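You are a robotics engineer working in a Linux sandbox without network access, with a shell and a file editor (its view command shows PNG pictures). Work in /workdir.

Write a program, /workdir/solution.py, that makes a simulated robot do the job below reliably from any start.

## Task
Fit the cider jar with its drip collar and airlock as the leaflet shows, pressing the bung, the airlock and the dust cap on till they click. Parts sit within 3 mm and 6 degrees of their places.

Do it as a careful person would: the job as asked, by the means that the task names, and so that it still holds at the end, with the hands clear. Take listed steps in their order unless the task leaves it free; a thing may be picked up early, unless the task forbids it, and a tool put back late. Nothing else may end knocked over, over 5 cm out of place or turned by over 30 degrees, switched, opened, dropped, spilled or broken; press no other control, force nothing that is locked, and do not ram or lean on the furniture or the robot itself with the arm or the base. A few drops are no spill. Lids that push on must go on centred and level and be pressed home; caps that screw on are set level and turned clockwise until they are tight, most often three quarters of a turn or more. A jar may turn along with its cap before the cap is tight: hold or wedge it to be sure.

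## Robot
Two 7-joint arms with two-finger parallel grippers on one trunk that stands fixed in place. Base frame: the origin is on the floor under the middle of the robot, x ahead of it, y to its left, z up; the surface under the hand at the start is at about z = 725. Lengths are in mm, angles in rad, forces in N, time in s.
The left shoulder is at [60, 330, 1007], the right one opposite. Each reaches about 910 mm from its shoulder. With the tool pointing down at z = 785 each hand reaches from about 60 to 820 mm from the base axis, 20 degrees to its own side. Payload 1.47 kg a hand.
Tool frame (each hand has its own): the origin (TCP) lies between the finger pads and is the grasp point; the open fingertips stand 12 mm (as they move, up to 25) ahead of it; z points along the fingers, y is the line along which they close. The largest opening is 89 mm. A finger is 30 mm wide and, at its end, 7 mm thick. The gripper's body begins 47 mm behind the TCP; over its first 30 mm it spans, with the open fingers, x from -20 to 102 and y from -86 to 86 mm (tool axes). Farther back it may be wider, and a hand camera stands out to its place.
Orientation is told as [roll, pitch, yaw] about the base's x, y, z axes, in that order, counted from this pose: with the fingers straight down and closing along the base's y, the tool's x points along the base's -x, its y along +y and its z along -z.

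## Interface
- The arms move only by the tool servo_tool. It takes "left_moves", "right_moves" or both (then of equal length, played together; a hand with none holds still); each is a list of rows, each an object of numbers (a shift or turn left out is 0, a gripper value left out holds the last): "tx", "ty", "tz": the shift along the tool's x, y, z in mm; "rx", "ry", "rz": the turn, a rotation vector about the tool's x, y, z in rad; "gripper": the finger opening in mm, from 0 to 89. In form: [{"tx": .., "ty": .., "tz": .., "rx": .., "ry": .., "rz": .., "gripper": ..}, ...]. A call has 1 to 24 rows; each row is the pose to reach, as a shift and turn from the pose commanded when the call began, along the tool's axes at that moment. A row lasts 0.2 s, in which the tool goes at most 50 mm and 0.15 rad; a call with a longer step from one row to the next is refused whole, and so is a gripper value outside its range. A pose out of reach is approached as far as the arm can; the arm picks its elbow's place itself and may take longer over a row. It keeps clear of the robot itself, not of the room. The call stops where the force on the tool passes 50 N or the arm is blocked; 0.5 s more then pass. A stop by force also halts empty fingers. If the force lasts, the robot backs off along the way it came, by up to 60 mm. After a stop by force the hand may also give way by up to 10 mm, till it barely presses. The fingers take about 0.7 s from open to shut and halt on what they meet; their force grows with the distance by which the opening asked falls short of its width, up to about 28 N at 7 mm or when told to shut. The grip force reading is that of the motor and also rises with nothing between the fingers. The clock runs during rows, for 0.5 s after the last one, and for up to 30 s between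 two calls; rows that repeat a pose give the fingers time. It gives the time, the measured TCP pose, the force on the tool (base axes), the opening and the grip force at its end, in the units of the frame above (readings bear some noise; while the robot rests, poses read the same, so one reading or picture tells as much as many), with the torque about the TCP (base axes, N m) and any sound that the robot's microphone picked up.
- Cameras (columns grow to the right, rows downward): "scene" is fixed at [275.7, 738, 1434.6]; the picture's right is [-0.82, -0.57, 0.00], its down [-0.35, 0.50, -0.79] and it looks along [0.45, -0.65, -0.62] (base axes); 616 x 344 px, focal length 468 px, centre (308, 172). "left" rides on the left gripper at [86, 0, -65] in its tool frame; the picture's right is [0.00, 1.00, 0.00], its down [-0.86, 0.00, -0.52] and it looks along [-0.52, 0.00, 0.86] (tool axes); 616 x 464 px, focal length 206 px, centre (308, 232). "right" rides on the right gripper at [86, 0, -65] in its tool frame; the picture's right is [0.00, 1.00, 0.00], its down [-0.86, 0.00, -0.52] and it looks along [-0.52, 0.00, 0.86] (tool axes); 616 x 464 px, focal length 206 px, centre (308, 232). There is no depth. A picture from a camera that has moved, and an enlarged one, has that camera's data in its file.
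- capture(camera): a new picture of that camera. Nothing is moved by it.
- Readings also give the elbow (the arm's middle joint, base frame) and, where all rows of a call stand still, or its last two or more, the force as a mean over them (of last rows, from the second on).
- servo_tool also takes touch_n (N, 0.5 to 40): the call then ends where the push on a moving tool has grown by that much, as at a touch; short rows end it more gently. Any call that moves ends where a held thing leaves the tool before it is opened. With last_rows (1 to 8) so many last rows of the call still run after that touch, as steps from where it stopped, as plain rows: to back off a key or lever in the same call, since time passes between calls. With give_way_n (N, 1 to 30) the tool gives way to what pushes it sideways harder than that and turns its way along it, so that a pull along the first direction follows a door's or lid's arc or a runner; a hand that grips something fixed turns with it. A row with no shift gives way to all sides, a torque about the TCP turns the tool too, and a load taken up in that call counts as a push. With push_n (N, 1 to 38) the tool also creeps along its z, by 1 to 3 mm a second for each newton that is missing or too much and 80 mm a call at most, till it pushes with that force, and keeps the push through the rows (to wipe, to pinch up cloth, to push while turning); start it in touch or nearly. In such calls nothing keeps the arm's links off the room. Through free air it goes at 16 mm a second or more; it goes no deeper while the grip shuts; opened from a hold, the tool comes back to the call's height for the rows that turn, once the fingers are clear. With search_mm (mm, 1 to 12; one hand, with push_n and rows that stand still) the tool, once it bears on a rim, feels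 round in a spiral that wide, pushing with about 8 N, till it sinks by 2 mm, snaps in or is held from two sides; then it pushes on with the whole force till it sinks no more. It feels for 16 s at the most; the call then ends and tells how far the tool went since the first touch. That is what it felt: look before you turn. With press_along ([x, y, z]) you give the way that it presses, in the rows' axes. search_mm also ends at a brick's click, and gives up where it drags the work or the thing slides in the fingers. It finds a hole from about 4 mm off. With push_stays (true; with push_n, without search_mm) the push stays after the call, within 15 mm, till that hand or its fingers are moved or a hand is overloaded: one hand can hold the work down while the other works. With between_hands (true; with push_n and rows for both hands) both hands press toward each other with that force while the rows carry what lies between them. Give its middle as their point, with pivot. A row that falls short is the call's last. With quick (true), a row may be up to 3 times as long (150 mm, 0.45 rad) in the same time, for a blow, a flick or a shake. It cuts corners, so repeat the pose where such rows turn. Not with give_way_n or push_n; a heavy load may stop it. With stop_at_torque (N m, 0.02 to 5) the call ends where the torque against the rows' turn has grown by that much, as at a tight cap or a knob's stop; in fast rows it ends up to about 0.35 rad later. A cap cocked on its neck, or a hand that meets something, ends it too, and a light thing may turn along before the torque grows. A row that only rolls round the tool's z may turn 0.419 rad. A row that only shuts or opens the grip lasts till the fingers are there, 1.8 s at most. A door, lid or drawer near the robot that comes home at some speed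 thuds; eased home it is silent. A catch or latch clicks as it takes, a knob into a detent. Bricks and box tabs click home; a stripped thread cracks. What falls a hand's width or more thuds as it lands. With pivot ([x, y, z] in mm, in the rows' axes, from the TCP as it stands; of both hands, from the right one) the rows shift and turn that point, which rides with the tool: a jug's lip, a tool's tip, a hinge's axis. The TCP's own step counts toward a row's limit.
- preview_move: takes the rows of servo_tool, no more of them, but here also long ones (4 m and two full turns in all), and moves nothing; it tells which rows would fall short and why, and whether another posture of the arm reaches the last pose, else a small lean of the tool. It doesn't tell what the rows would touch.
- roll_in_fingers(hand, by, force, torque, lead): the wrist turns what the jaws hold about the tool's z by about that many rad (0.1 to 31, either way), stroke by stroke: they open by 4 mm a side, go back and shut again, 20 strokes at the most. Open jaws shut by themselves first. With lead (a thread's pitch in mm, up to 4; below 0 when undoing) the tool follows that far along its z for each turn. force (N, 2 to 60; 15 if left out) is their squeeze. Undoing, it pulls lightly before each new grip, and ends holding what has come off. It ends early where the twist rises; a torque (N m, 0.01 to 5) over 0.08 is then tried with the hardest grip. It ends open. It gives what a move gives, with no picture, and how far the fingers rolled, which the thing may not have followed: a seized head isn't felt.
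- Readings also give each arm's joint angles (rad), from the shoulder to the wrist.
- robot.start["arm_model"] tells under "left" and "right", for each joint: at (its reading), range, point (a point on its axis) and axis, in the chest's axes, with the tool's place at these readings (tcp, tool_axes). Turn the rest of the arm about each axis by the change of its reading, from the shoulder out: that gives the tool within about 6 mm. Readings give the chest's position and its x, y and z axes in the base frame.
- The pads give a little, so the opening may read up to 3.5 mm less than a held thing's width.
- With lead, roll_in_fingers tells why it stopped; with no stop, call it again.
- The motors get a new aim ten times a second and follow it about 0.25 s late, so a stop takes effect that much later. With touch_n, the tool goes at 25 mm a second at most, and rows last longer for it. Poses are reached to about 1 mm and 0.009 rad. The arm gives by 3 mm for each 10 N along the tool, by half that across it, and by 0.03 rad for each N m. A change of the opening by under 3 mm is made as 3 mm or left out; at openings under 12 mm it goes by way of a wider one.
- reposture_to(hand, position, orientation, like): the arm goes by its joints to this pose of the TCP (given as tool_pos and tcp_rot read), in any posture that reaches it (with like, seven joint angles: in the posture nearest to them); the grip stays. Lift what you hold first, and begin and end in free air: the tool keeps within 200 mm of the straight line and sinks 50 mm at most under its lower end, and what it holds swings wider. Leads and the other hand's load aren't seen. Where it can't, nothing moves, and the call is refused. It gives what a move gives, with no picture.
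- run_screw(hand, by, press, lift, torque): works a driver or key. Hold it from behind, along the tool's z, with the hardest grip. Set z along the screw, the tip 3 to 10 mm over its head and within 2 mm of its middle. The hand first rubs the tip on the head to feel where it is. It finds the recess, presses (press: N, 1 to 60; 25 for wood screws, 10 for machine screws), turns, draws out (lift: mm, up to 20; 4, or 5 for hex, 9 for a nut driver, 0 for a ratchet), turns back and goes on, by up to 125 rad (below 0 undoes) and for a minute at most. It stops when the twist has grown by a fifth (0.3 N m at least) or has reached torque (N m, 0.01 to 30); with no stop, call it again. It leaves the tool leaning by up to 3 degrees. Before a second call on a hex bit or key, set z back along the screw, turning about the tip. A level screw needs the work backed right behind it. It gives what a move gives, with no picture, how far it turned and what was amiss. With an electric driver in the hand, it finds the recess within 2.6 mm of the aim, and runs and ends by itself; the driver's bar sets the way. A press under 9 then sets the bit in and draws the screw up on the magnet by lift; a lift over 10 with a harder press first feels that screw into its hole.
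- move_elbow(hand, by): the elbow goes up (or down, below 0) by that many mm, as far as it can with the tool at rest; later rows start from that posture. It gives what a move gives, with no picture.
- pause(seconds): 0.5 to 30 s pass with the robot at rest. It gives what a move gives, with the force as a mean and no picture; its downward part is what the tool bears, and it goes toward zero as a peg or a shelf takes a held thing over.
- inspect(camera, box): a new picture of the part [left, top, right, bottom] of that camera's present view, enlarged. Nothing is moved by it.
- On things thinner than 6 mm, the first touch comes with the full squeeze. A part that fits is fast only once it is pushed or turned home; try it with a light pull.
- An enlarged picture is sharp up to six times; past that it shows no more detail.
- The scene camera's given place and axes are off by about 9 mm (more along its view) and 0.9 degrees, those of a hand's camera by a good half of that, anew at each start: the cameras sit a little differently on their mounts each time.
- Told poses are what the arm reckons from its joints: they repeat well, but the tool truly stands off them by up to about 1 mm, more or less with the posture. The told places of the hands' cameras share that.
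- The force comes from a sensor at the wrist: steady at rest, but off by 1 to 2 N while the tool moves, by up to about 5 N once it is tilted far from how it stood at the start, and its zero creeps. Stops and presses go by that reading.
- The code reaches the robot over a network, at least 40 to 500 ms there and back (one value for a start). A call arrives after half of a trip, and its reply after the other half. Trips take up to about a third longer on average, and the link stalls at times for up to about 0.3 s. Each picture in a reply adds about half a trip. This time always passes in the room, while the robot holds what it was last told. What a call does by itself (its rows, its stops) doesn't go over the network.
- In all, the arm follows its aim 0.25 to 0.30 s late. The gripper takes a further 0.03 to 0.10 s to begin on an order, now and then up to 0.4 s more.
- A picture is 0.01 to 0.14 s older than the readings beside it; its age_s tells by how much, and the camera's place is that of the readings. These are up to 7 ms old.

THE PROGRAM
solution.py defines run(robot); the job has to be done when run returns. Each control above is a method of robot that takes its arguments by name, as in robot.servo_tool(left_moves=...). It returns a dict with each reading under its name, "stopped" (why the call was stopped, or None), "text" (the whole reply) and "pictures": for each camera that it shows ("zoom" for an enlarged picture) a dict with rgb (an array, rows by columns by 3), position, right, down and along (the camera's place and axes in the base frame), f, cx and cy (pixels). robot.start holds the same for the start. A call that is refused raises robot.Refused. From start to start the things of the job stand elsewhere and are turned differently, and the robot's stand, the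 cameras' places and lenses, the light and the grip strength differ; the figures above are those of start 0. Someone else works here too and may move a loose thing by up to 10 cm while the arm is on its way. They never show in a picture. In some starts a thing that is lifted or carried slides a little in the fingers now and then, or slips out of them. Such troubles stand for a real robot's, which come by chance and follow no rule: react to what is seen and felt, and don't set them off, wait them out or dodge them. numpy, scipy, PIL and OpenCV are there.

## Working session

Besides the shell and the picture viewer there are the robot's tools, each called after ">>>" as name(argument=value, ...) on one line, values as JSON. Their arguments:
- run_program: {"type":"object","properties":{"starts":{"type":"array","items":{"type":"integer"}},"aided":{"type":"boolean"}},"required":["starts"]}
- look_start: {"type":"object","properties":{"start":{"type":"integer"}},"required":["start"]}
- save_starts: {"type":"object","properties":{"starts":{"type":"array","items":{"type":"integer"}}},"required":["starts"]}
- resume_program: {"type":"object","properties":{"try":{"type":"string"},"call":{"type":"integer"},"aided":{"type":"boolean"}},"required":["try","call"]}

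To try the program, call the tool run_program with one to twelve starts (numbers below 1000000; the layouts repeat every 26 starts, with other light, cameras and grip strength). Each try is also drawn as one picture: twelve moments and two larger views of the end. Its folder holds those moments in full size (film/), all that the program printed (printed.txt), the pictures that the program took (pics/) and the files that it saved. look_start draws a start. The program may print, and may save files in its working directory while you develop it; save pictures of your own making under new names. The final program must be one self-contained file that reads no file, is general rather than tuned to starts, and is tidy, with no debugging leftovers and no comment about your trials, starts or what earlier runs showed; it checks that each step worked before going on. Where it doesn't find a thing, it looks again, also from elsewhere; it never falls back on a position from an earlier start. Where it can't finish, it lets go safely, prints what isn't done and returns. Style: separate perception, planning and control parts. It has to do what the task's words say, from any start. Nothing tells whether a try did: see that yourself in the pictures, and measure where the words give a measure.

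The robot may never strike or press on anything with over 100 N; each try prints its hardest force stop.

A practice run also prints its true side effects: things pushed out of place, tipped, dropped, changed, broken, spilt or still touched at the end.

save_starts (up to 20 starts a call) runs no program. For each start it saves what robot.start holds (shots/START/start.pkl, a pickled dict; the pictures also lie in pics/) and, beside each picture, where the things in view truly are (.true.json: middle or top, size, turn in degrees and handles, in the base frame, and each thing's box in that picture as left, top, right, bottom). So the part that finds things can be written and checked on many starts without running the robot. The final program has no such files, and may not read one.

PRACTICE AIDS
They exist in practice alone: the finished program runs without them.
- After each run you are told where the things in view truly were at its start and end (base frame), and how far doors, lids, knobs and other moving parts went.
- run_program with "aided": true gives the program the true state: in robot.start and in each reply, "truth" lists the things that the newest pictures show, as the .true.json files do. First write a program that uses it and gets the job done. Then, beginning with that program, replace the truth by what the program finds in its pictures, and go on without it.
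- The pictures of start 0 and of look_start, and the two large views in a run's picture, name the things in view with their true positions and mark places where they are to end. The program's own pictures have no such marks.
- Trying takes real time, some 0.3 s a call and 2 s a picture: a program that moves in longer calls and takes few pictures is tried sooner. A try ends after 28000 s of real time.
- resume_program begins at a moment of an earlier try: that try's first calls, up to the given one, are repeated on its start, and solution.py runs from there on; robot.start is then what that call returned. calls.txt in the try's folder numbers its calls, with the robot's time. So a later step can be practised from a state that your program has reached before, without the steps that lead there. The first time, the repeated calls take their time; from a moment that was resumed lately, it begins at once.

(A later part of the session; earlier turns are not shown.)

View /workdir/dev/sc0.png

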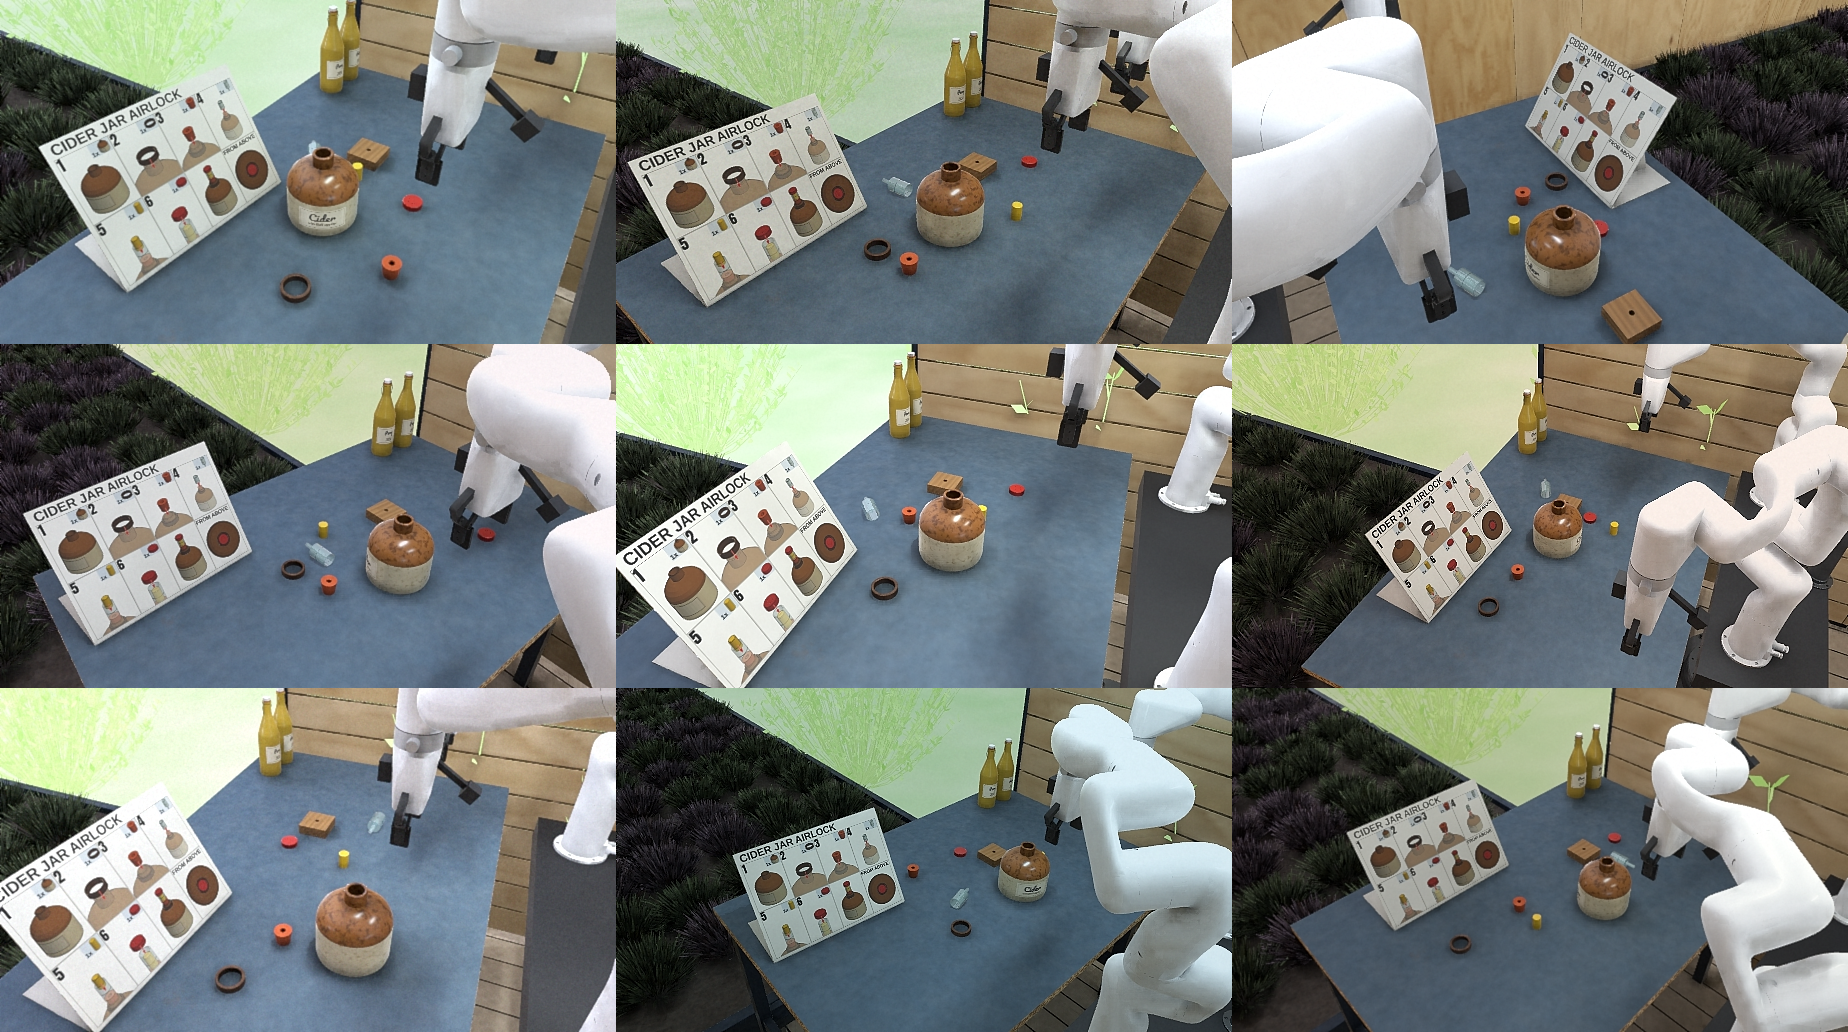

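View /workdir/dev/sc1.png

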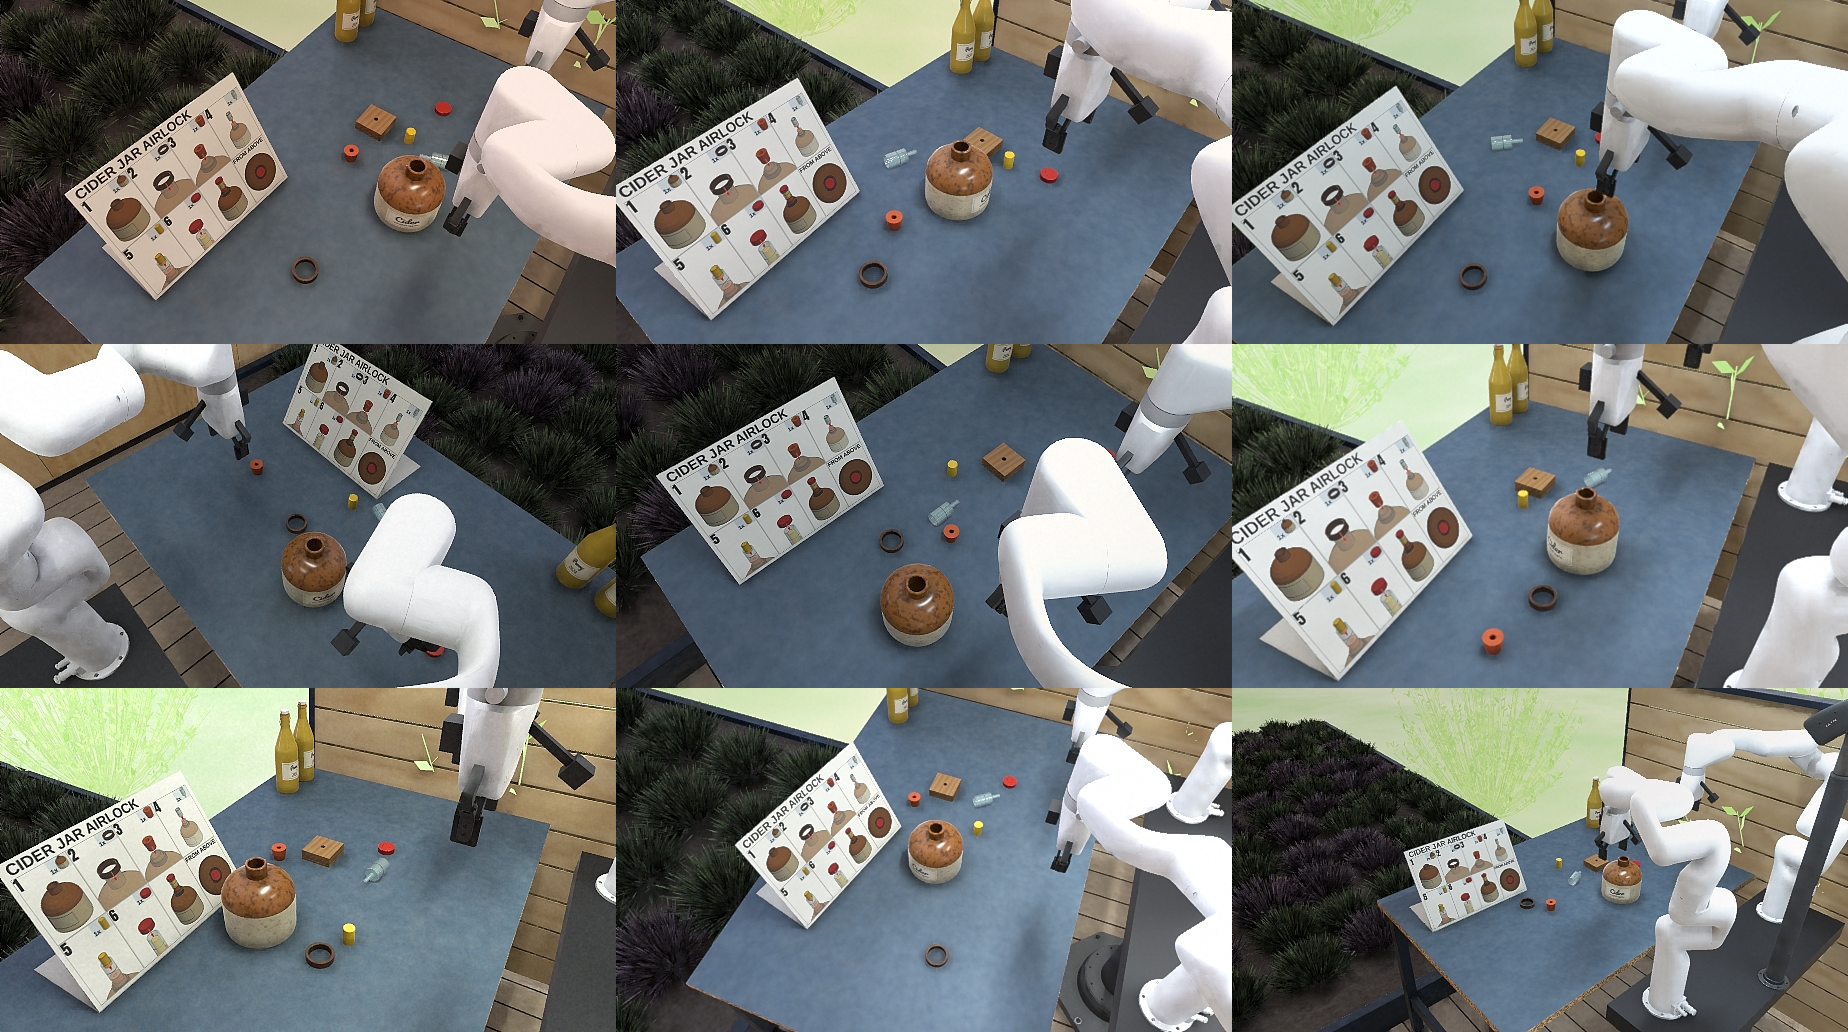

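View /workdir/dev/sc2.png

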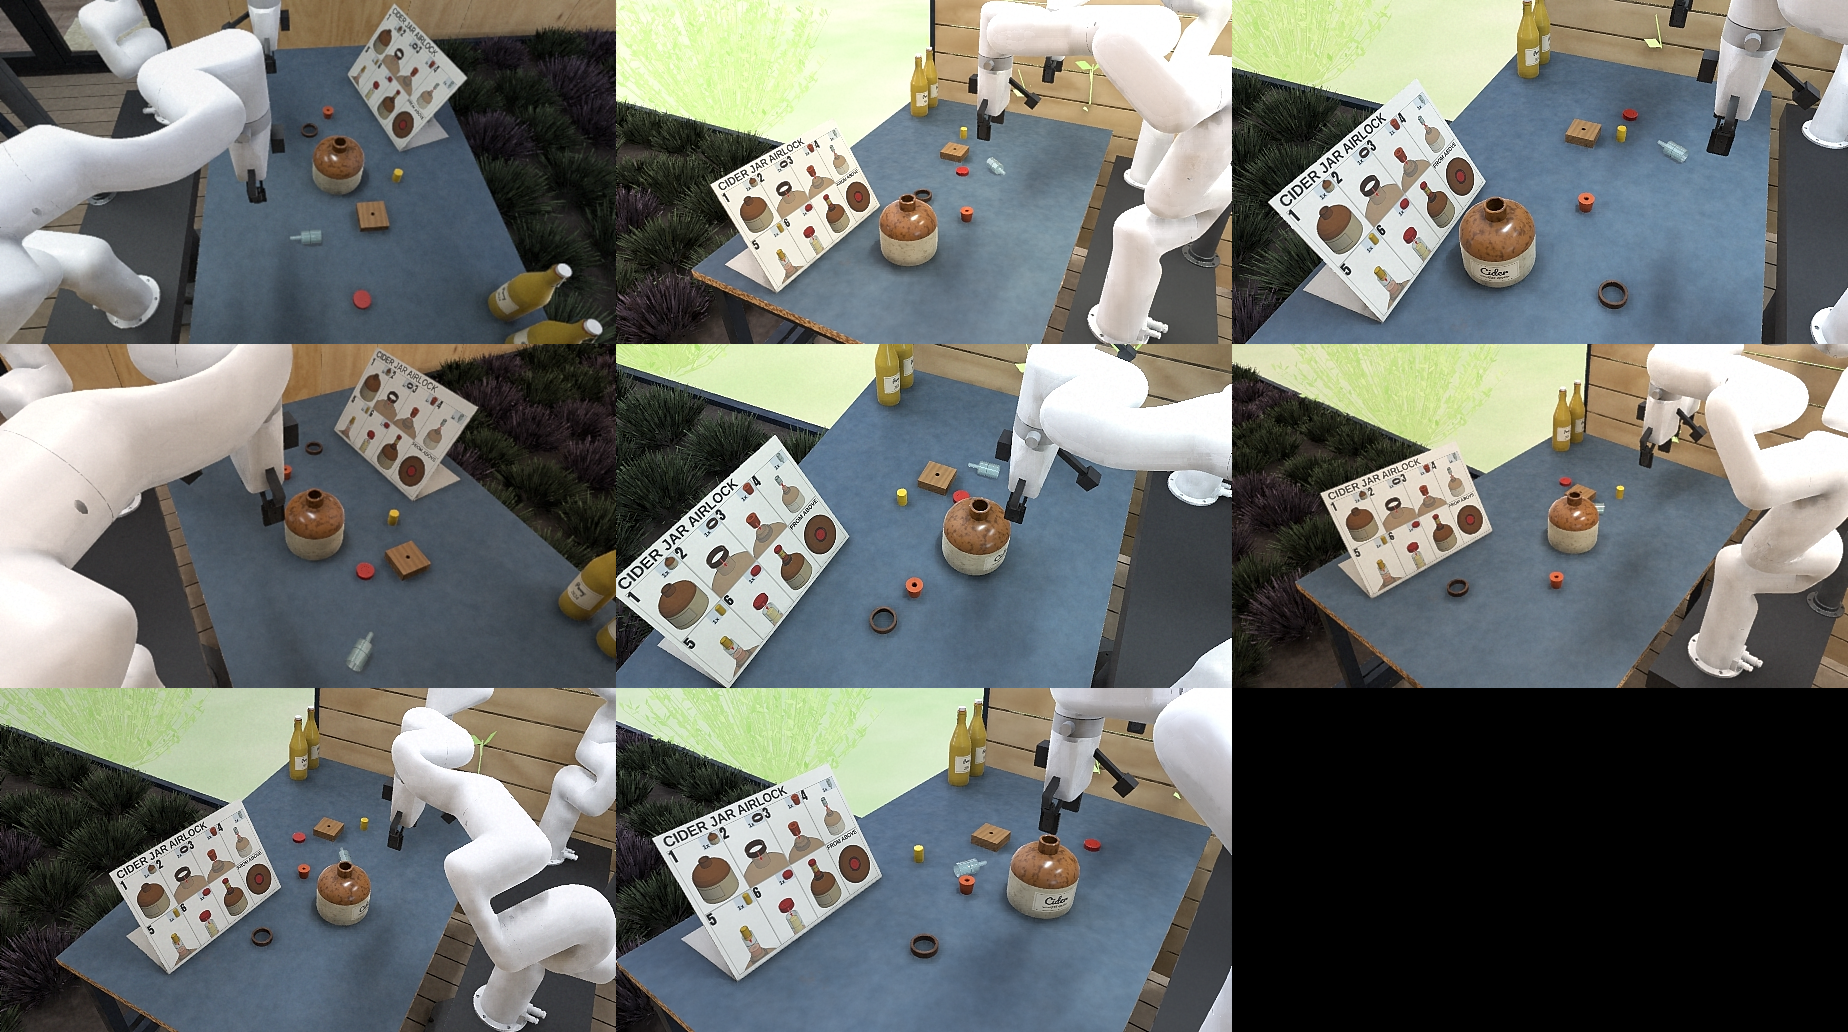

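```bash
cd /workdir; cat > solution.py <<'E'
import numpy as np, cv2
def run(robot):
    def sv(n,r):
        p=r['pictures']
        print(n,list(p), {k:(v['rgb'].shape,v['f'],v['cx'],v['cy']) for k,v in p.items()})
    r=robot.inspect(camera='scene',box=[30,60,290,300]); sv('a',r); print(r['text'])
    r=robot.inspect(camera='scene',box=[40,110,170,230]); sv('a',r)
    r=robot.inspect(camera='scene',box=[150,70,280,190]); sv('a',r)
    r=robot.inspect(camera='scene',box=[80,180,210,300]); sv('a',r)
    r=robot.inspect(camera='scene',box=[170,120,290,240]); sv('a',r)
    r=robot.inspect(camera='right',box=[290,260,370,330]); sv('a',r)
    r=robot.inspect(camera='scene',box=[280,130,400,240]); sv('a',r)
    r=robot.servo_tool(right_moves=[{'tx':-40*i,'ty':0,'tz':10*i} for i in range(1,9)]); sv('mv',r); print(r['text']); print(r.keys())
    print(r.get('truth'))
    r=robot.inspect(camera='right',box=[258,150,408,300]); sv('a',r)
    print(robot.preview_move(right_moves=[{'tx':-200,'tz':250}])) 
E
```

```text
(no output)
```

>>> run_program(starts=[0], aided=true)

```text
start 0: the program ran to its end; ended at 6 s after 10 calls; force stops 0; side effects: none; picture: runs/003_start0/film.png
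truly, at the start (base frame, mm): cider jar middle [676.0, 97.0, 807.0], turned -148.0 degrees; drip collar middle [602.0, 302.0, 733.0], turned 111.0 degrees; float middle [673.0, -53.0, 745.0], turned -167.0 degrees; bung middle [474.0, 170.0, 742.0], turned 153.0 degrees; airlock middle [808.0, -71.0, 743.0], turned -52.0 degrees; dust cap middle [521.0, -38.0, 732.0], turned 164.0 degrees
truly, at the end (base frame, mm): cider jar middle [676.0, 97.0, 807.0], turned -148.0 degrees; drip collar middle [602.0, 302.0, 733.0], turned 111.0 degrees; float middle [673.0, -53.0, 745.0], turned -167.0 degrees; bung middle [474.0, 170.0, 742.0], turned 153.0 degrees; airlock middle [808.0, -71.0, 743.0], turned -52.0 degrees; dust cap middle [521.0, -38.0, 732.0], turned 164.0 degrees; airlock holder middle [690.0, -140.0, 739.0], turned -90.0 degrees; perry bottle middle [970.0, -410.0, 855.0], turned -105.0 degrees
: 'drip collar', 'centre': [602.0, 302.0, 733.0], 'size': [58.0, 58.0, 16.0], 'yaw': 111.0, 'tilt': 0, 'foot_top_z': [725.0, 741.0]}, {'name': 'float', 'centre': [673.0, -53.0, 745.0], 'size': [25.0, 25.0, 40.0], 'yaw': -167.0, 'tilt': 0, 'foot_top_z': [725.0, 765.0]}, {'name': 'bung', 'centre': [474.0, 170.0, 742.0], 'size': [37.0, 37.0, 34.0], 'yaw': 153.0, 'tilt': 0, 'foot_top_z': [725.0, 759.0]}, {'name': 'airlock', 'centre': [808.0, -71.0, 743.0], 'size': [37.0, 37.0, 85.0], 'yaw': -52.0, 'tilt': 90, 'foot_top_z': [725.0, 762.0]}, {'name': 'dust cap', 'centre': [521.0, -38.0, 732.0], 'size': [44.0, 44.0, 14.0], 'yaw': 164.0, 'tilt': 0, 'foot_top_z': [725.0, 739.0]}, {'name': 'airlock holder', 'centre': [690.0, -140.0, 739.0], 'size': [80.0, 80.0, 28.0], 'yaw': -90.0, 'tilt': 0, 'foot_top_z': [725.0, 753.0]}, {'name': 'perry bottle', 'centre': [970.0,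 -410.0, 855.0], 'size': [72.0, 70.0, 260.0], 'yaw': -105.0, 'tilt': 0, 'foot_top_z': [725.0, 985.0]}]
a ['zoom'] {'zoom': ((464, 616, 3), 638.2, 230.7, 253.7)}
{'stopped': None, 'text': 'right hand would fall short: row 1 (row 1: the arm is stretched; short by 226.0 mm and 0.0 rad; no clear posture reaches the last pose from here)', 'right hand would fall short': 'row 1 (row 1: the arm is stretched; short by 226.0 mm and 0.0 rad; no clear posture reaches the last pose from here)', 'truth': [{'name': 'cider jar', 'centre': [676.0, 97.0, 807.0], 'size': [152.0, 152.0, 165.0], 'yaw': -148.0, 'tilt': 0, 'foot_top_z': [725.0, 890.0]}, {'name': 'drip collar', 'centre': [602.0, 302.0, 733.0], 'size': [58.0, 58.0, 16.0], 'yaw': 111.0, 'tilt': 0, 'foot_top_z': [725.0, 741.0]}, {'name': 'float', 'centre': [673.0, -53.0, 745.0], 'size': [25.0, 25.0, 40.0], 'yaw': -167.0, 'tilt': 0, 'foot_top_z': [725.0, 765.0]}, {'name': 'bung', 'centre': [474.0, 170.0, 742.0], 'size': [37.0, 37.0, 34.0], 'yaw': 153.0, 'tilt': 0, 'foot_top_z': [725.0, 759.0]}, {'name': 'airlock', 'centre': [808.0, -71.0, 743.0], 'size': [37.0, 37.0, 85.0], 'yaw': -52.0, 'tilt': 90, 'foot_top_z': [725.0, 762.0]}, {'name': 'dust cap', 'centre': [521.0, -38.0, 732.0], 'size': [44.0, 44.0, 14.0], 'yaw': 164.0, 'tilt': 0, 'foot_top_z': [725.0, 739.0]}, {'name': 'airlock holder', 'centre': [690.0, -140.0, 739.0], 'size': [80.0, 80.0, 28.0], 'yaw': -90.0, 'tilt': 0, 'foot_top_z': [725.0, 753.0]}, {'name': 'perry bottle', 'centre': [970.0, -410.0, 855.0], 'size': [72.0, 70.0, 260.0], 'yaw': -105.0, 'tilt': 0, 'foot_top_z': [725.0, 985.0]}], 'pictures': {}}
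```

```bash
cd /workdir; ls -R runs/003_start0; cat runs/003_start0/calls.txt; head -c 3500 runs/003_start0/printed.txt; python3 -c "
import cv2,numpy as np,glob
fs=sorted(glob.glob('runs/003_start0/pics/*zoom*.png'));print(fs)
ims=[cv2.imread(f) for f in fs]; print([i.shape for i in ims])
"
```

```text
runs/003_start0:
calls.txt
film
film.png
pics
printed.txt
solution.py

runs/003_start0/film:
00_0s.png
01_0s.png
02_0s.png
03_6s.png
04_6s.png
05_6s.png
06_6s.png
07_6s.png
08_6s.png
09_6s.png
10_6s.png
11_6s.png

runs/003_start0/pics:
000_left.json
000_left.png
000_right.json
000_right.png
000_scene.json
000_scene.png
001_zoom.json
001_zoom.png
002_zoom.json
002_zoom.png
003_zoom.json
003_zoom.png
004_zoom.json
004_zoom.png
005_zoom.json
005_zoom.png
006_zoom.json
006_zoom.png
007_zoom.json
007_zoom.png
010_zoom.json
010_zoom.png
1 0.2 s inspect
2 0.6 s inspect
3 0.9 s inspect
4 1.3 s inspect
5 1.6 s inspect
6 1.9 s inspect
7 2.4 s inspect
8 5.6 s servo_tool
9 5.8 s inspect
10 6.2 s preview_move
a ['zoom'] {'zoom': ((344, 616, 3), 670.4, 441.5, 160.5)}
1.43 times; it has an f, cx and cy of its own
a ['zoom'] {'zoom': ((344, 616, 3), 1340.8, 882.9, 177.7)}
a ['zoom'] {'zoom': ((344, 616, 3), 1340.8, 574.6, 292.4)}
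a ['zoom'] {'zoom': ((344, 616, 3), 1340.8, 775.3, -22.9)}
a ['zoom'] {'zoom': ((344, 616, 3), 1340.8, 531.6, 149.1)}
a ['zoom'] {'zoom': ((464, 616, 3), 1367.6, 162.2, -185.6)}
a ['zoom'] {'zoom': ((344, 616, 3), 1462.7, 207.9, 131.3)}
mv [] {}
time_s: 5.6
left_tool_pos: [411.7, 210.8, 1056.4]
left_tcp_rot: [0.0, 0.0, 0.0]
left_contact_force: [0.0, 0.1, 0.0]
left_wrist_torque: [-0.02, 0.0, 0.0]
left_gripper_width: 88.8
left_grip_force: 0.0
left_joint angles: [0.656, -0.382, -0.272, 2.147, -0.103, 1.365, -2.717]
left_elbow: [19.3, 379.1, 1298.1]
right_tool_pos: [677.9, -158.0, 1019.6]
right_tcp_rot: [-0.004, 0.0, 0.0]
right_contact_force: [0.0, -0.1, -0.2]
right_wrist_torque: [0.01, 0.01, 0.0]
right_gripper_width: 88.8
right_grip_force: 0.1
right_joint angles: [0.62, 0.733, -0.672, 0.962, 0.426, 1.567, -3.056]
right_elbow: [262.9, -225.0, 1196.7]
right joints allow a turn about the tool's z of: [6.283, 0.0]
chest position: [-0.1, 0.0, 1007.0]
chest axes: [[1.0, 0.0, 0.0], [0.0, 1.0, 0.0], [0.0, 0.0, 1.0]]
dict_keys(['stopped', 'text', 'time_s', 'left_tool_pos', 'left_tcp_rot', 'left_contact_force', 'left_wrist_torque', 'left_gripper_width', 'left_grip_force', 'left_joint angles', 'left_elbow', 'right_tool_pos', 'right_tcp_rot', 'right_contact_force', 'right_wrist_torque', 'right_gripper_width', 'right_grip_force', 'right_joint angles', 'right_elbow', "right joints allow a turn about the tool's z of", 'chest position', 'chest axes', 'truth', 'pictures'])
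[{'name': 'cider jar', 'centre': [676.0, 97.0, 807.0], 'size': [152.0, 152.0, 165.0], 'yaw': -148.0, 'tilt': 0, 'foot_top_z': [725.0, 890.0]}, {'name': 'drip collar', 'centre': [602.0, 302.0, 733.0], 'size': [58.0, 58.0, 16.0], 'yaw': 111.0, 'tilt': 0, 'foot_top_z': [725.0, 741.0]}, {'name': 'float', 'centre': [673.0, -53.0, 745.0], 'size': [25.0, 25.0, 40.0], 'yaw': -167.0, 'tilt': 0, 'foot_top_z': [725.0, 765.0]}, {'name': 'bung', 'centre': [474.0, 170.0, 742.0], 'size': [37.0, 37.0, 34.0], 'yaw': 153.0, 'tilt': 0, 'foot_top_z': [725.0, 759.0]}, {'name': 'airlock', 'centre': [808.0, -71.0, 743.0], 'size': [37.0, 37.0, 85.0], 'yaw': -52.0, 'tilt': 90, 'foot_top_z': [725.0, 762.0]}, {'name': 'dust cap', 'centre': [521.0, -38.0, 732.0], 'size': [44.0, 44.0, 14.0], 'yaw': 164.0, 'tilt': 0, 'foot_top_z': [725.0, 739.0]}, {'name': 'airlock holder', 'centre': [690.0, -140.0, 739.0], 'size': [80.0, 80.0, 28.0], 'yaw': -90.0, 'tilt': 0, 'foot_top_z': [725.0, 753.0]}, {'name': 'perry bottle', 'centre': [970.0, -410.0, 855.0], 'size': [72.0, 70.0, 260.0], 'yaw': -105.0, 'tilt': 0, 'foot_top_z': [725.0, 985.0]}]
a ['zoom'] {'zoom': ((464, 616, 3), 638.2, 230.7, 253.7)}
{'stopped': None, 'text': 'right hand would fall short: row 1 (row 1: the arm is stretched; short by 226.0 mm and 0.0 rad; no clear posture reaches the last pose from here)', 'right hand would fall short': 'row 1 (row 1: the arm is stretched; short by 226.0 mm and 0.0 rad; no clear posture reaches the last pose from here)', 'truth': [{'name': 'cider jar', 'centre': [676.0, 97.0, 807.0], 'size': [152.0, 152.0, 165.0], 'yaw': -148.0, 'tilt': 0, 'foot_top_z': [725.0, 890.0]}, {'name': 'drip collar', 'centre': [602.0, 302.0, 733.0], 'size': [58.0, 58.0, 16.0], 'yaw': 111.0, 'tilt': 0, 'foot_top_z': [725.0, 741.0]}, {'n['runs/003_start0/pics/001_zoom.png',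 'runs/003_start0/pics/002_zoom.png', 'runs/003_start0/pics/003_zoom.png', 'runs/003_start0/pics/004_zoom.png', 'runs/003_start0/pics/005_zoom.png', 'runs/003_start0/pics/006_zoom.png', 'runs/003_start0/pics/007_zoom.png', 'runs/003_start0/pics/010_zoom.png']
[(344, 616, 3), (344, 616, 3), (344, 616, 3), (344, 616, 3), (344, 616, 3), (464, 616, 3), (344, 616, 3), (464, 616, 3)]
```

```bash
cd /workdir; python3 -c "
import cv2,numpy as np,glob
fs=sorted(glob.glob('runs/003_start0/pics/*zoom*.png'))
ims=[cv2.imread(f) for f in fs]
a=np.vstack([np.hstack(ims[1:3]),np.hstack(ims[3:5])])
cv2.imwrite('dev/a.png',cv2.resize(a,None,fx=1.5,fy=1.5,interpolation=cv2.INTER_CUBIC))
cv2.imwrite('dev/b.png',cv2.resize(np.hstack([ims[5],ims[7]]),None,fx=1.3,fy=1.3))
"
```

```text
(no output)
```

View /workdir/dev/a.png

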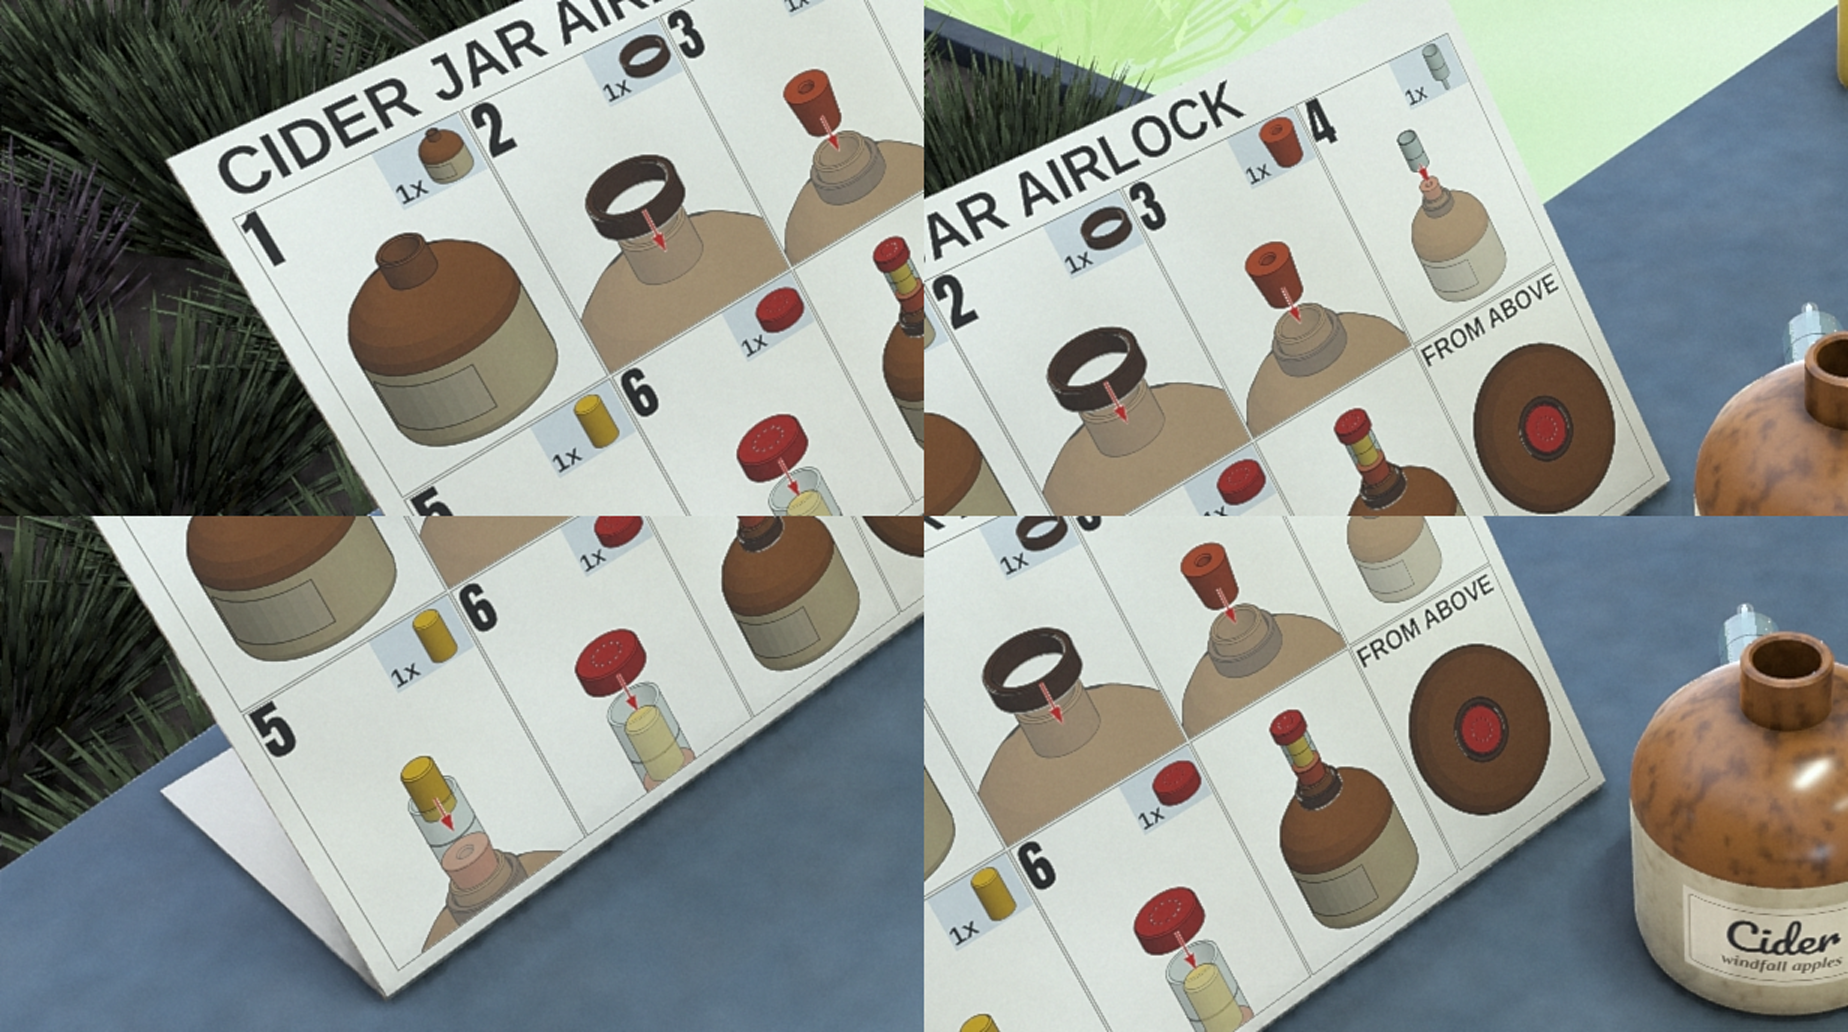

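View /workdir/dev/b.png

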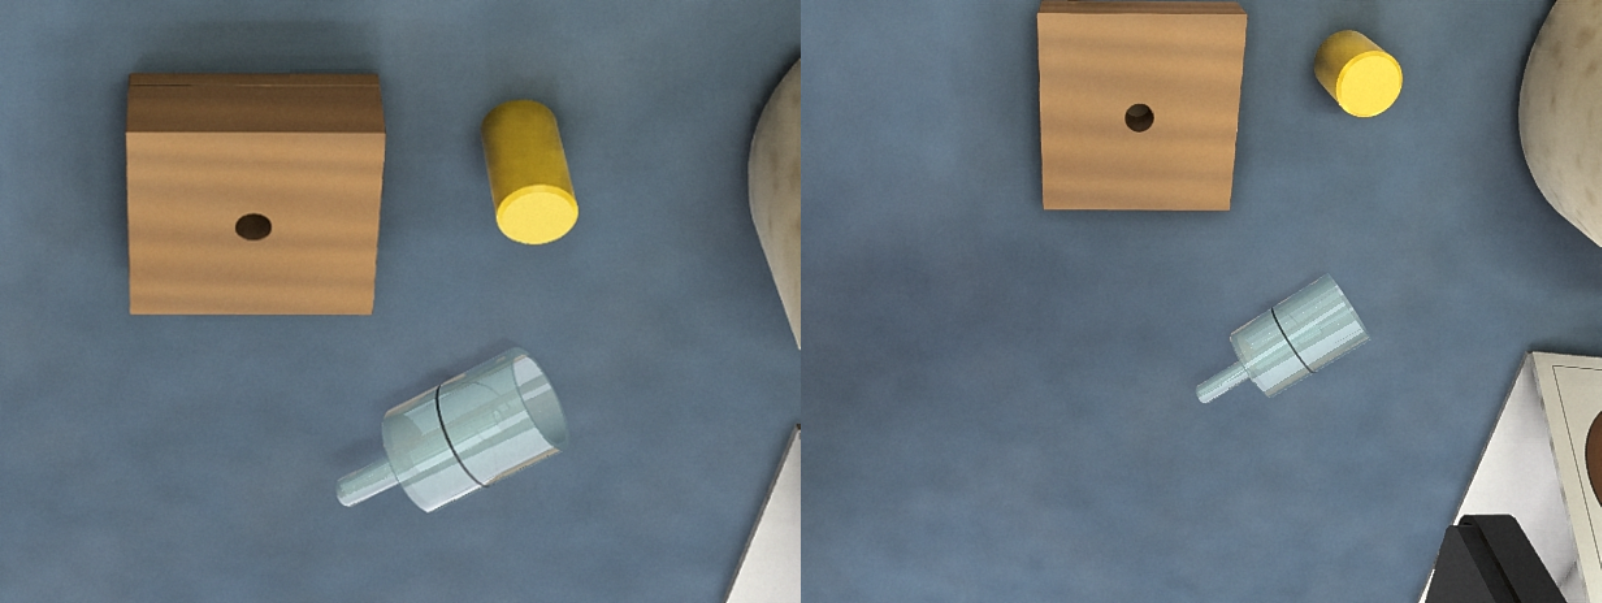

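View /workdir/runs/003_start0/film.png

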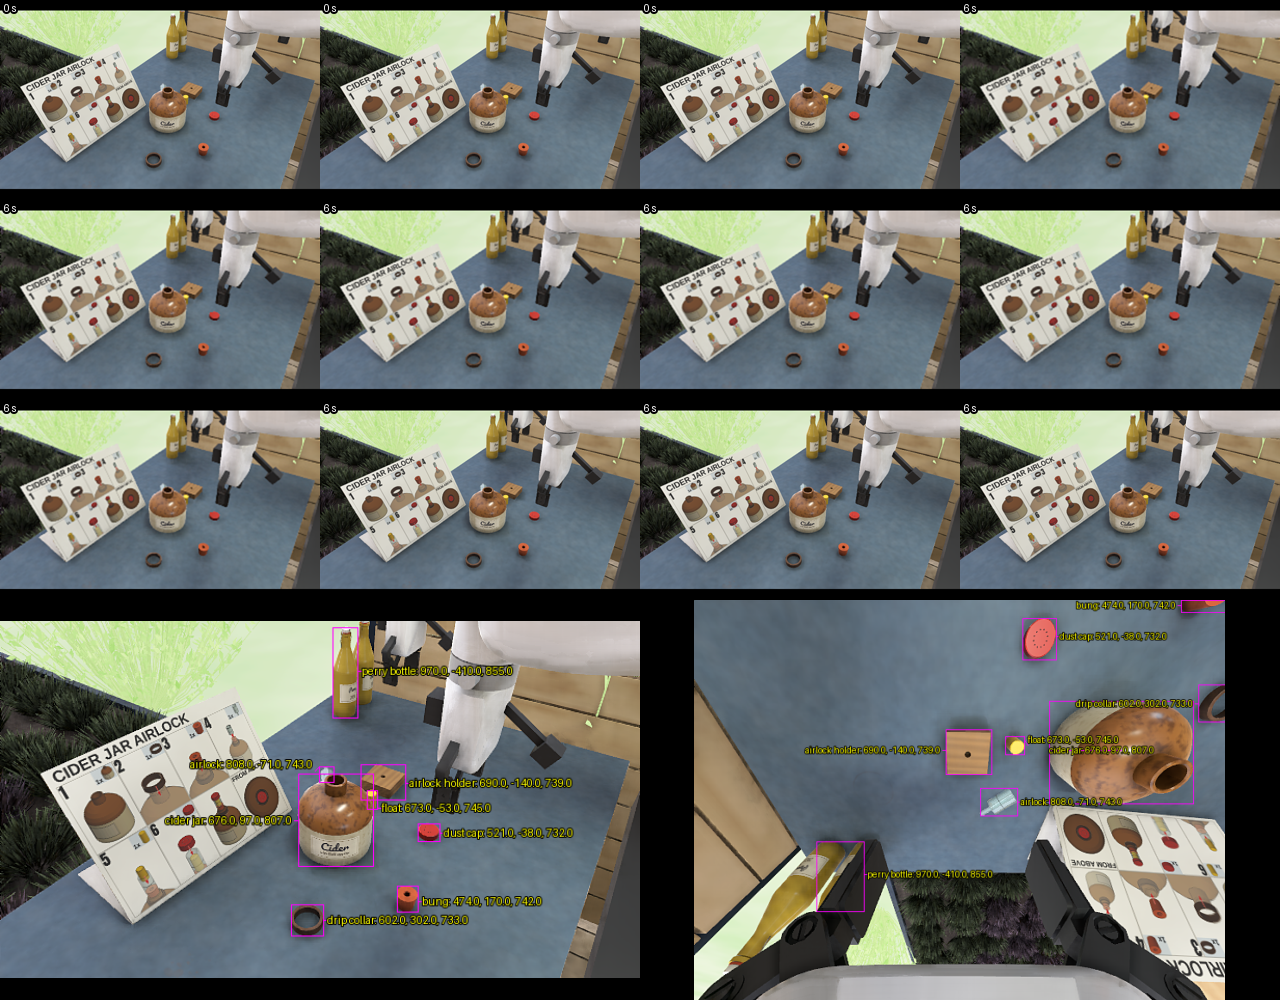

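```bash
cd /workdir; cat > dev/k0.py <<'E'
import pickle,numpy as np
from scipy.spatial.transform import Rotation as Ro
np.set_printoptions(precision=2,suppress=True,linewidth=150)
for s in (0,5,12):
  d=pickle.load(open(f'shots/{s}/start.pkl','rb'))
  for h in ('left','right'):
    m=d['arm_model'][h]
    P=np.array(m['point']);A=np.array(m['axis']);A/=np.linalg.norm(A,axis=1)[:,None]
    tcp=np.array(m['tcp']);T=np.array(m['tool_axes']).T
    # go to zero
    for i in range(7):
        R=Ro.from_rotvec(-A[i]*m['at'][i]).as_matrix()
        for j in range(i+1,7):
            P[j]=P[i]+R@(P[j]-P[i]);A[j]=R@A[j]
        tcp=P[i]+R@(tcp-P[i]);T=R@T
    print(s,h);print(np.hstack([P,A]));print(tcp,T.T.ravel())
    R=Ro.from_euler('xyz',d[h+'_tcp_rot']).as_matrix()@np.diag([-1,1,-1])
    p=d['pictures'][h]
    print('cam',R.T@(p['position']-d[h+'_tool_pos']),np.round(R.T@p['along'],4).tolist())
E
python3 dev/k0.py | head -44
```

```text
0 left
[[ 60.   330.     0.     0.     0.    -1.  ]
 [ 60.   330.     0.    -0.     1.     0.  ]
 [ 59.99 330.06 292.99   0.    -0.    -1.  ]
 [112.5  330.   292.95   0.     1.    -0.  ]
 [ 35.01 330.07 635.37  -0.    -0.    -1.  ]
 [ 35.01 330.07 635.37   0.     1.    -0.  ]
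 [-41.04 330.08 732.36  -0.    -0.    -1.  ]]
[-41.07 330.13 882.16] [-1. -0.  0.  0. -1.  0.  0.  0.  1.]
cam [ 86.5  -0.2 -65. ] [-0.5163, -0.001, 0.8564]
0 right
[[  60.   -330.      0.      0.      0.      1.  ]
 [  60.   -330.      0.     -0.      1.      0.  ]
 [  60.04 -330.02  292.99   -0.     -0.      1.  ]
 [ 112.45 -330.04  292.98    0.      1.      0.  ]
 [  34.94 -330.07  635.51   -0.      0.      1.  ]
 [  34.94 -330.07  635.51   -0.      1.     -0.  ]
 [ -41.09 -330.    732.45   -0.      0.      1.  ]]
[ -41.06 -329.96  882.25] [-1.  0. -0. -0. -1.  0. -0.  0.  1.]
cam [ 85.97   0.94 -63.98] [-0.5163, 0.0001, 0.8564]
5 left
[[ 60.   330.     0.     0.     0.    -1.  ]
 [ 60.   330.     0.    -0.     1.     0.  ]
 [ 60.01 330.02 293.02   0.     0.    -1.  ]
 [112.49 329.95 292.98  -0.     1.     0.  ]
 [ 34.94 329.97 635.5    0.     0.    -1.  ]
 [ 34.94 329.97 635.5   -0.     1.     0.  ]
 [-41.   329.96 732.48  -0.     0.    -1.  ]]
[-40.97 329.94 882.28] [-1.  0.  0. -0. -1. -0.  0. -0.  1.]
cam [ 86.8  -0.1 -65.4] [-0.5153, 0.0003, 0.857]
5 right
[[  60.   -330.      0.      0.      0.      1.  ]
 [  60.   -330.      0.      0.      1.      0.  ]
 [  59.94 -329.97  293.02   -0.     -0.      1.  ]
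 [ 112.43 -330.01  293.03    0.      1.     -0.  ]
 [  34.86 -330.01  635.52   -0.      0.      1.  ]
 [  34.86 -330.01  635.52    0.      1.     -0.  ]
 [ -41.17 -329.95  732.55   -0.      0.      1.  ]]
[ -41.16 -329.89  882.35] [-1.  0. -0. -0. -1.  0. -0.  0.  1.]
cam [ 86.     0.87 -64.  ] [-0.5151, -0.0007, 0.8572]
12 left
[[ 60.   330.     0.     0.     0.    -1.  ]
 [ 60.   330.     0.    -0.     1.     0.  ]
 [ 60.06 330.02 292.98  -0.     0.    -1.  ]
```

```bash
cd /workdir; cat > dev/base0.py <<'E'
import numpy as np, cv2, pickle, math
from scipy.spatial.transform import Rotation as Ro
np.set_printoptions(precision=2,suppress=True,linewidth=170)
DOWN=np.diag([-1.,1,-1])
SH={'left':np.array([60,330,1007.]),'right':np.array([60,-330,1007.])}
def Rof(r): return Ro.from_euler('xyz',r).as_matrix()@DOWN
def rpy(R): return Ro.from_matrix(R@DOWN).as_euler('xyz').tolist()
def tool(az,tilt,flip=False):
    """fingers lean toward az by tilt; camera on the far/upper side unless flip"""
    h=np.array([math.cos(az),math.sin(az),0]);u=np.array([0,0,1.])
    z=-math.cos(tilt)*u+math.sin(tilt)*h; x=math.sin(tilt)*u+math.cos(tilt)*h
    if flip: x=-x
    return np.column_stack([x,np.cross(z,x),z])
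class B:
    def __init__(s,robot):
        s.r=robot; s.last=robot.start; s.log=[]; s.pics=[]
    def up(s,r):
        if 'left_tool_pos' in r: s.last=r
        return r
    def pose(s,h): return np.array(s.last[h+'_tool_pos']),Rof(s.last[h+'_tcp_rot'])
    def rows(s,h,p,R,step=40,ang=0.13,grip=None):
        p0,R0=s.pose(h)
        d=R0.T@(np.array(p)-p0); w=Ro.from_matrix(R0.T@R).as_rotvec()
        n=int(max(1,math.ceil(np.linalg.norm(d)/step),math.ceil(np.linalg.norm(w)/ang)))
        rows=[dict(zip(('tx','ty','tz','rx','ry','rz'),map(float,np.r_[d,w]*k/n))) for k in range(1,n+1)]
        if grip is not None:
            for r in rows: r['gripper']=grip
        return rows
    def go(s,h,p,R,step=40,grip=None,**kw):
        for _ in range(4):
            rows=s.rows(h,p,R,step,grip=grip)
            r=s.up(s.r.servo_tool(**{h+'_moves':rows[:24]},**kw))
            if len(rows)<=24 or r['stopped']: break
        q=s.last[h+'_joint angles']; p1,R1=s.pose(h)
        s.log.append((h,np.array(p),R,q))
        print(h,'go',np.array(p),'err',p1-p,round(Ro.from_matrix(R1.T@R).magnitude(),4),'q',q,'el',r[h+'_elbow'],'F',r[h+'_contact_force'],'w',r[h+'_gripper_width'],r['stopped'] or '')
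        return r
    def grip(s,h,w):
        r=s.up(s.r.servo_tool(**{h+'_moves':[{'gripper':w}]}))
        print(h,'grip',w,'->',r[h+'_gripper_width'],r[h+'_grip_force'],r[h+'_contact_force'],r['stopped'] or '');return r
    def cap(s,c,tag=''):
        r=s.r.capture(camera=c); p=r['pictures'][c]; s.keep(p,c,tag); return p
    def keep(s,p,c,tag):
        p=dict(p); p['tag']=tag;p['cam']=c
        p['state']={k:v for k,v in s.last.items() if k not in('pictures','arm_model','text')}
        s.pics.append(p)
    def zoom(s,c,P,size,tag=''):
        if c=='scene': cam=s.r.start['pictures']['scene']
        else:
            p0,R0=s.pose(c); cam=dict(position=p0+R0@[86,0,-65],right=R0[:,1],down=R0@[-.8564,0,-.5163],along=R0@[-.5163,0,.8564],f=206.3,cx=308,cy=232)
        d=np.array(P)-cam['position']; z=d@cam['along']
        u=cam['cx']+cam['f']*(d@cam['right'])/z; v=cam['cy']+cam['f']*(d@cam['down'])/z
        hh=max(cam['f']*size/2/z,20); H=2*cam['cy']
        box=[int(max(0,u-hh)),int(max(0,v-hh)),int(min(616,u+hh)),int(min(H,v+hh))]
        try: r=s.r.inspect(camera=c,box=box)
        except s.r.Refused as e: print('refused',e,box); return
        p=r['pictures']['zoom']; s.keep(p,c,tag); return p
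    def save(s): pickle.dump(dict(pics=s.pics,log=s.log),open('data.pkl','wb'))
    def truth(s,n): return [t for t in s.last['truth'] if t['name']==n][0]
    def home(s,h):
        p,R=s.pose(h); q7=s.last[h+'_joint angles'][6]
        sg=(1 if h=='right' else -1)*(1 if q7<0 else -1)
        rows=[{'rz':sg*0.3*k} for k in range(1,10)]
        r=s.up(s.r.servo_tool(**{h+'_moves':rows})); print(h,q7,'->',r[h+'_joint angles'],r[h+'_tcp_rot'])
E
cat dev/base0.py > solution.py; cat >> solution.py <<'E'
def run(robot):
    b=B(robot)
    T={t['name']:np.array(t['centre']) for t in robot.start['truth']}
    b.home('left'); b.home('right')
    def view(h,name,dist,az,tilt,size,dz=0):
        P=T[name]+[0,0,dz]; d=P-SH[h]; R=tool(math.atan2(d[1],d[0])+az,tilt)
        cam=P-dist*(R@np.array([-.5163,0,.8564])); p=cam-R@[86,0,-65]
        p0,R0=b.pose(h)
        b.go(h,p,R)
        b.zoom(h,P,size,name)
    def up(h):
        p0,R0=b.pose(h); b.go(h,[p0[0],p0[1],1000],R0)
    b.go('right',[350,-450,1050],tool(0,0.3))
    for n in ('drip collar','bung'):
        up('left')
        for az,t in ((0,0.54),(-0.3,1.2),(0.6,0.0)):
            view('left',n,200,az,t,70)
        b.cap('left',n)
    up('left')
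    for az,t in ((0,0.54),(0.0,1.3),(0.6,0.0),(-0.8,0.3)):
        view('left','cider jar',200,az,t,70,83); b.cap('left','jar')
    b.cap('scene')
    up('left'); b.go('left',[350,450,1050],tool(0,0.3))
    for n in ('dust cap','airlock','float'):
        up('right')
        for az,t in ((0,0.54),(0.0,1.1),(-0.4,0.2)):
            view('right',n,220,az,t,60 if n!='airlock' else 100)
        b.cap('right',n)
    up('right')
    b.save()
E
```

```text
(no output)
```

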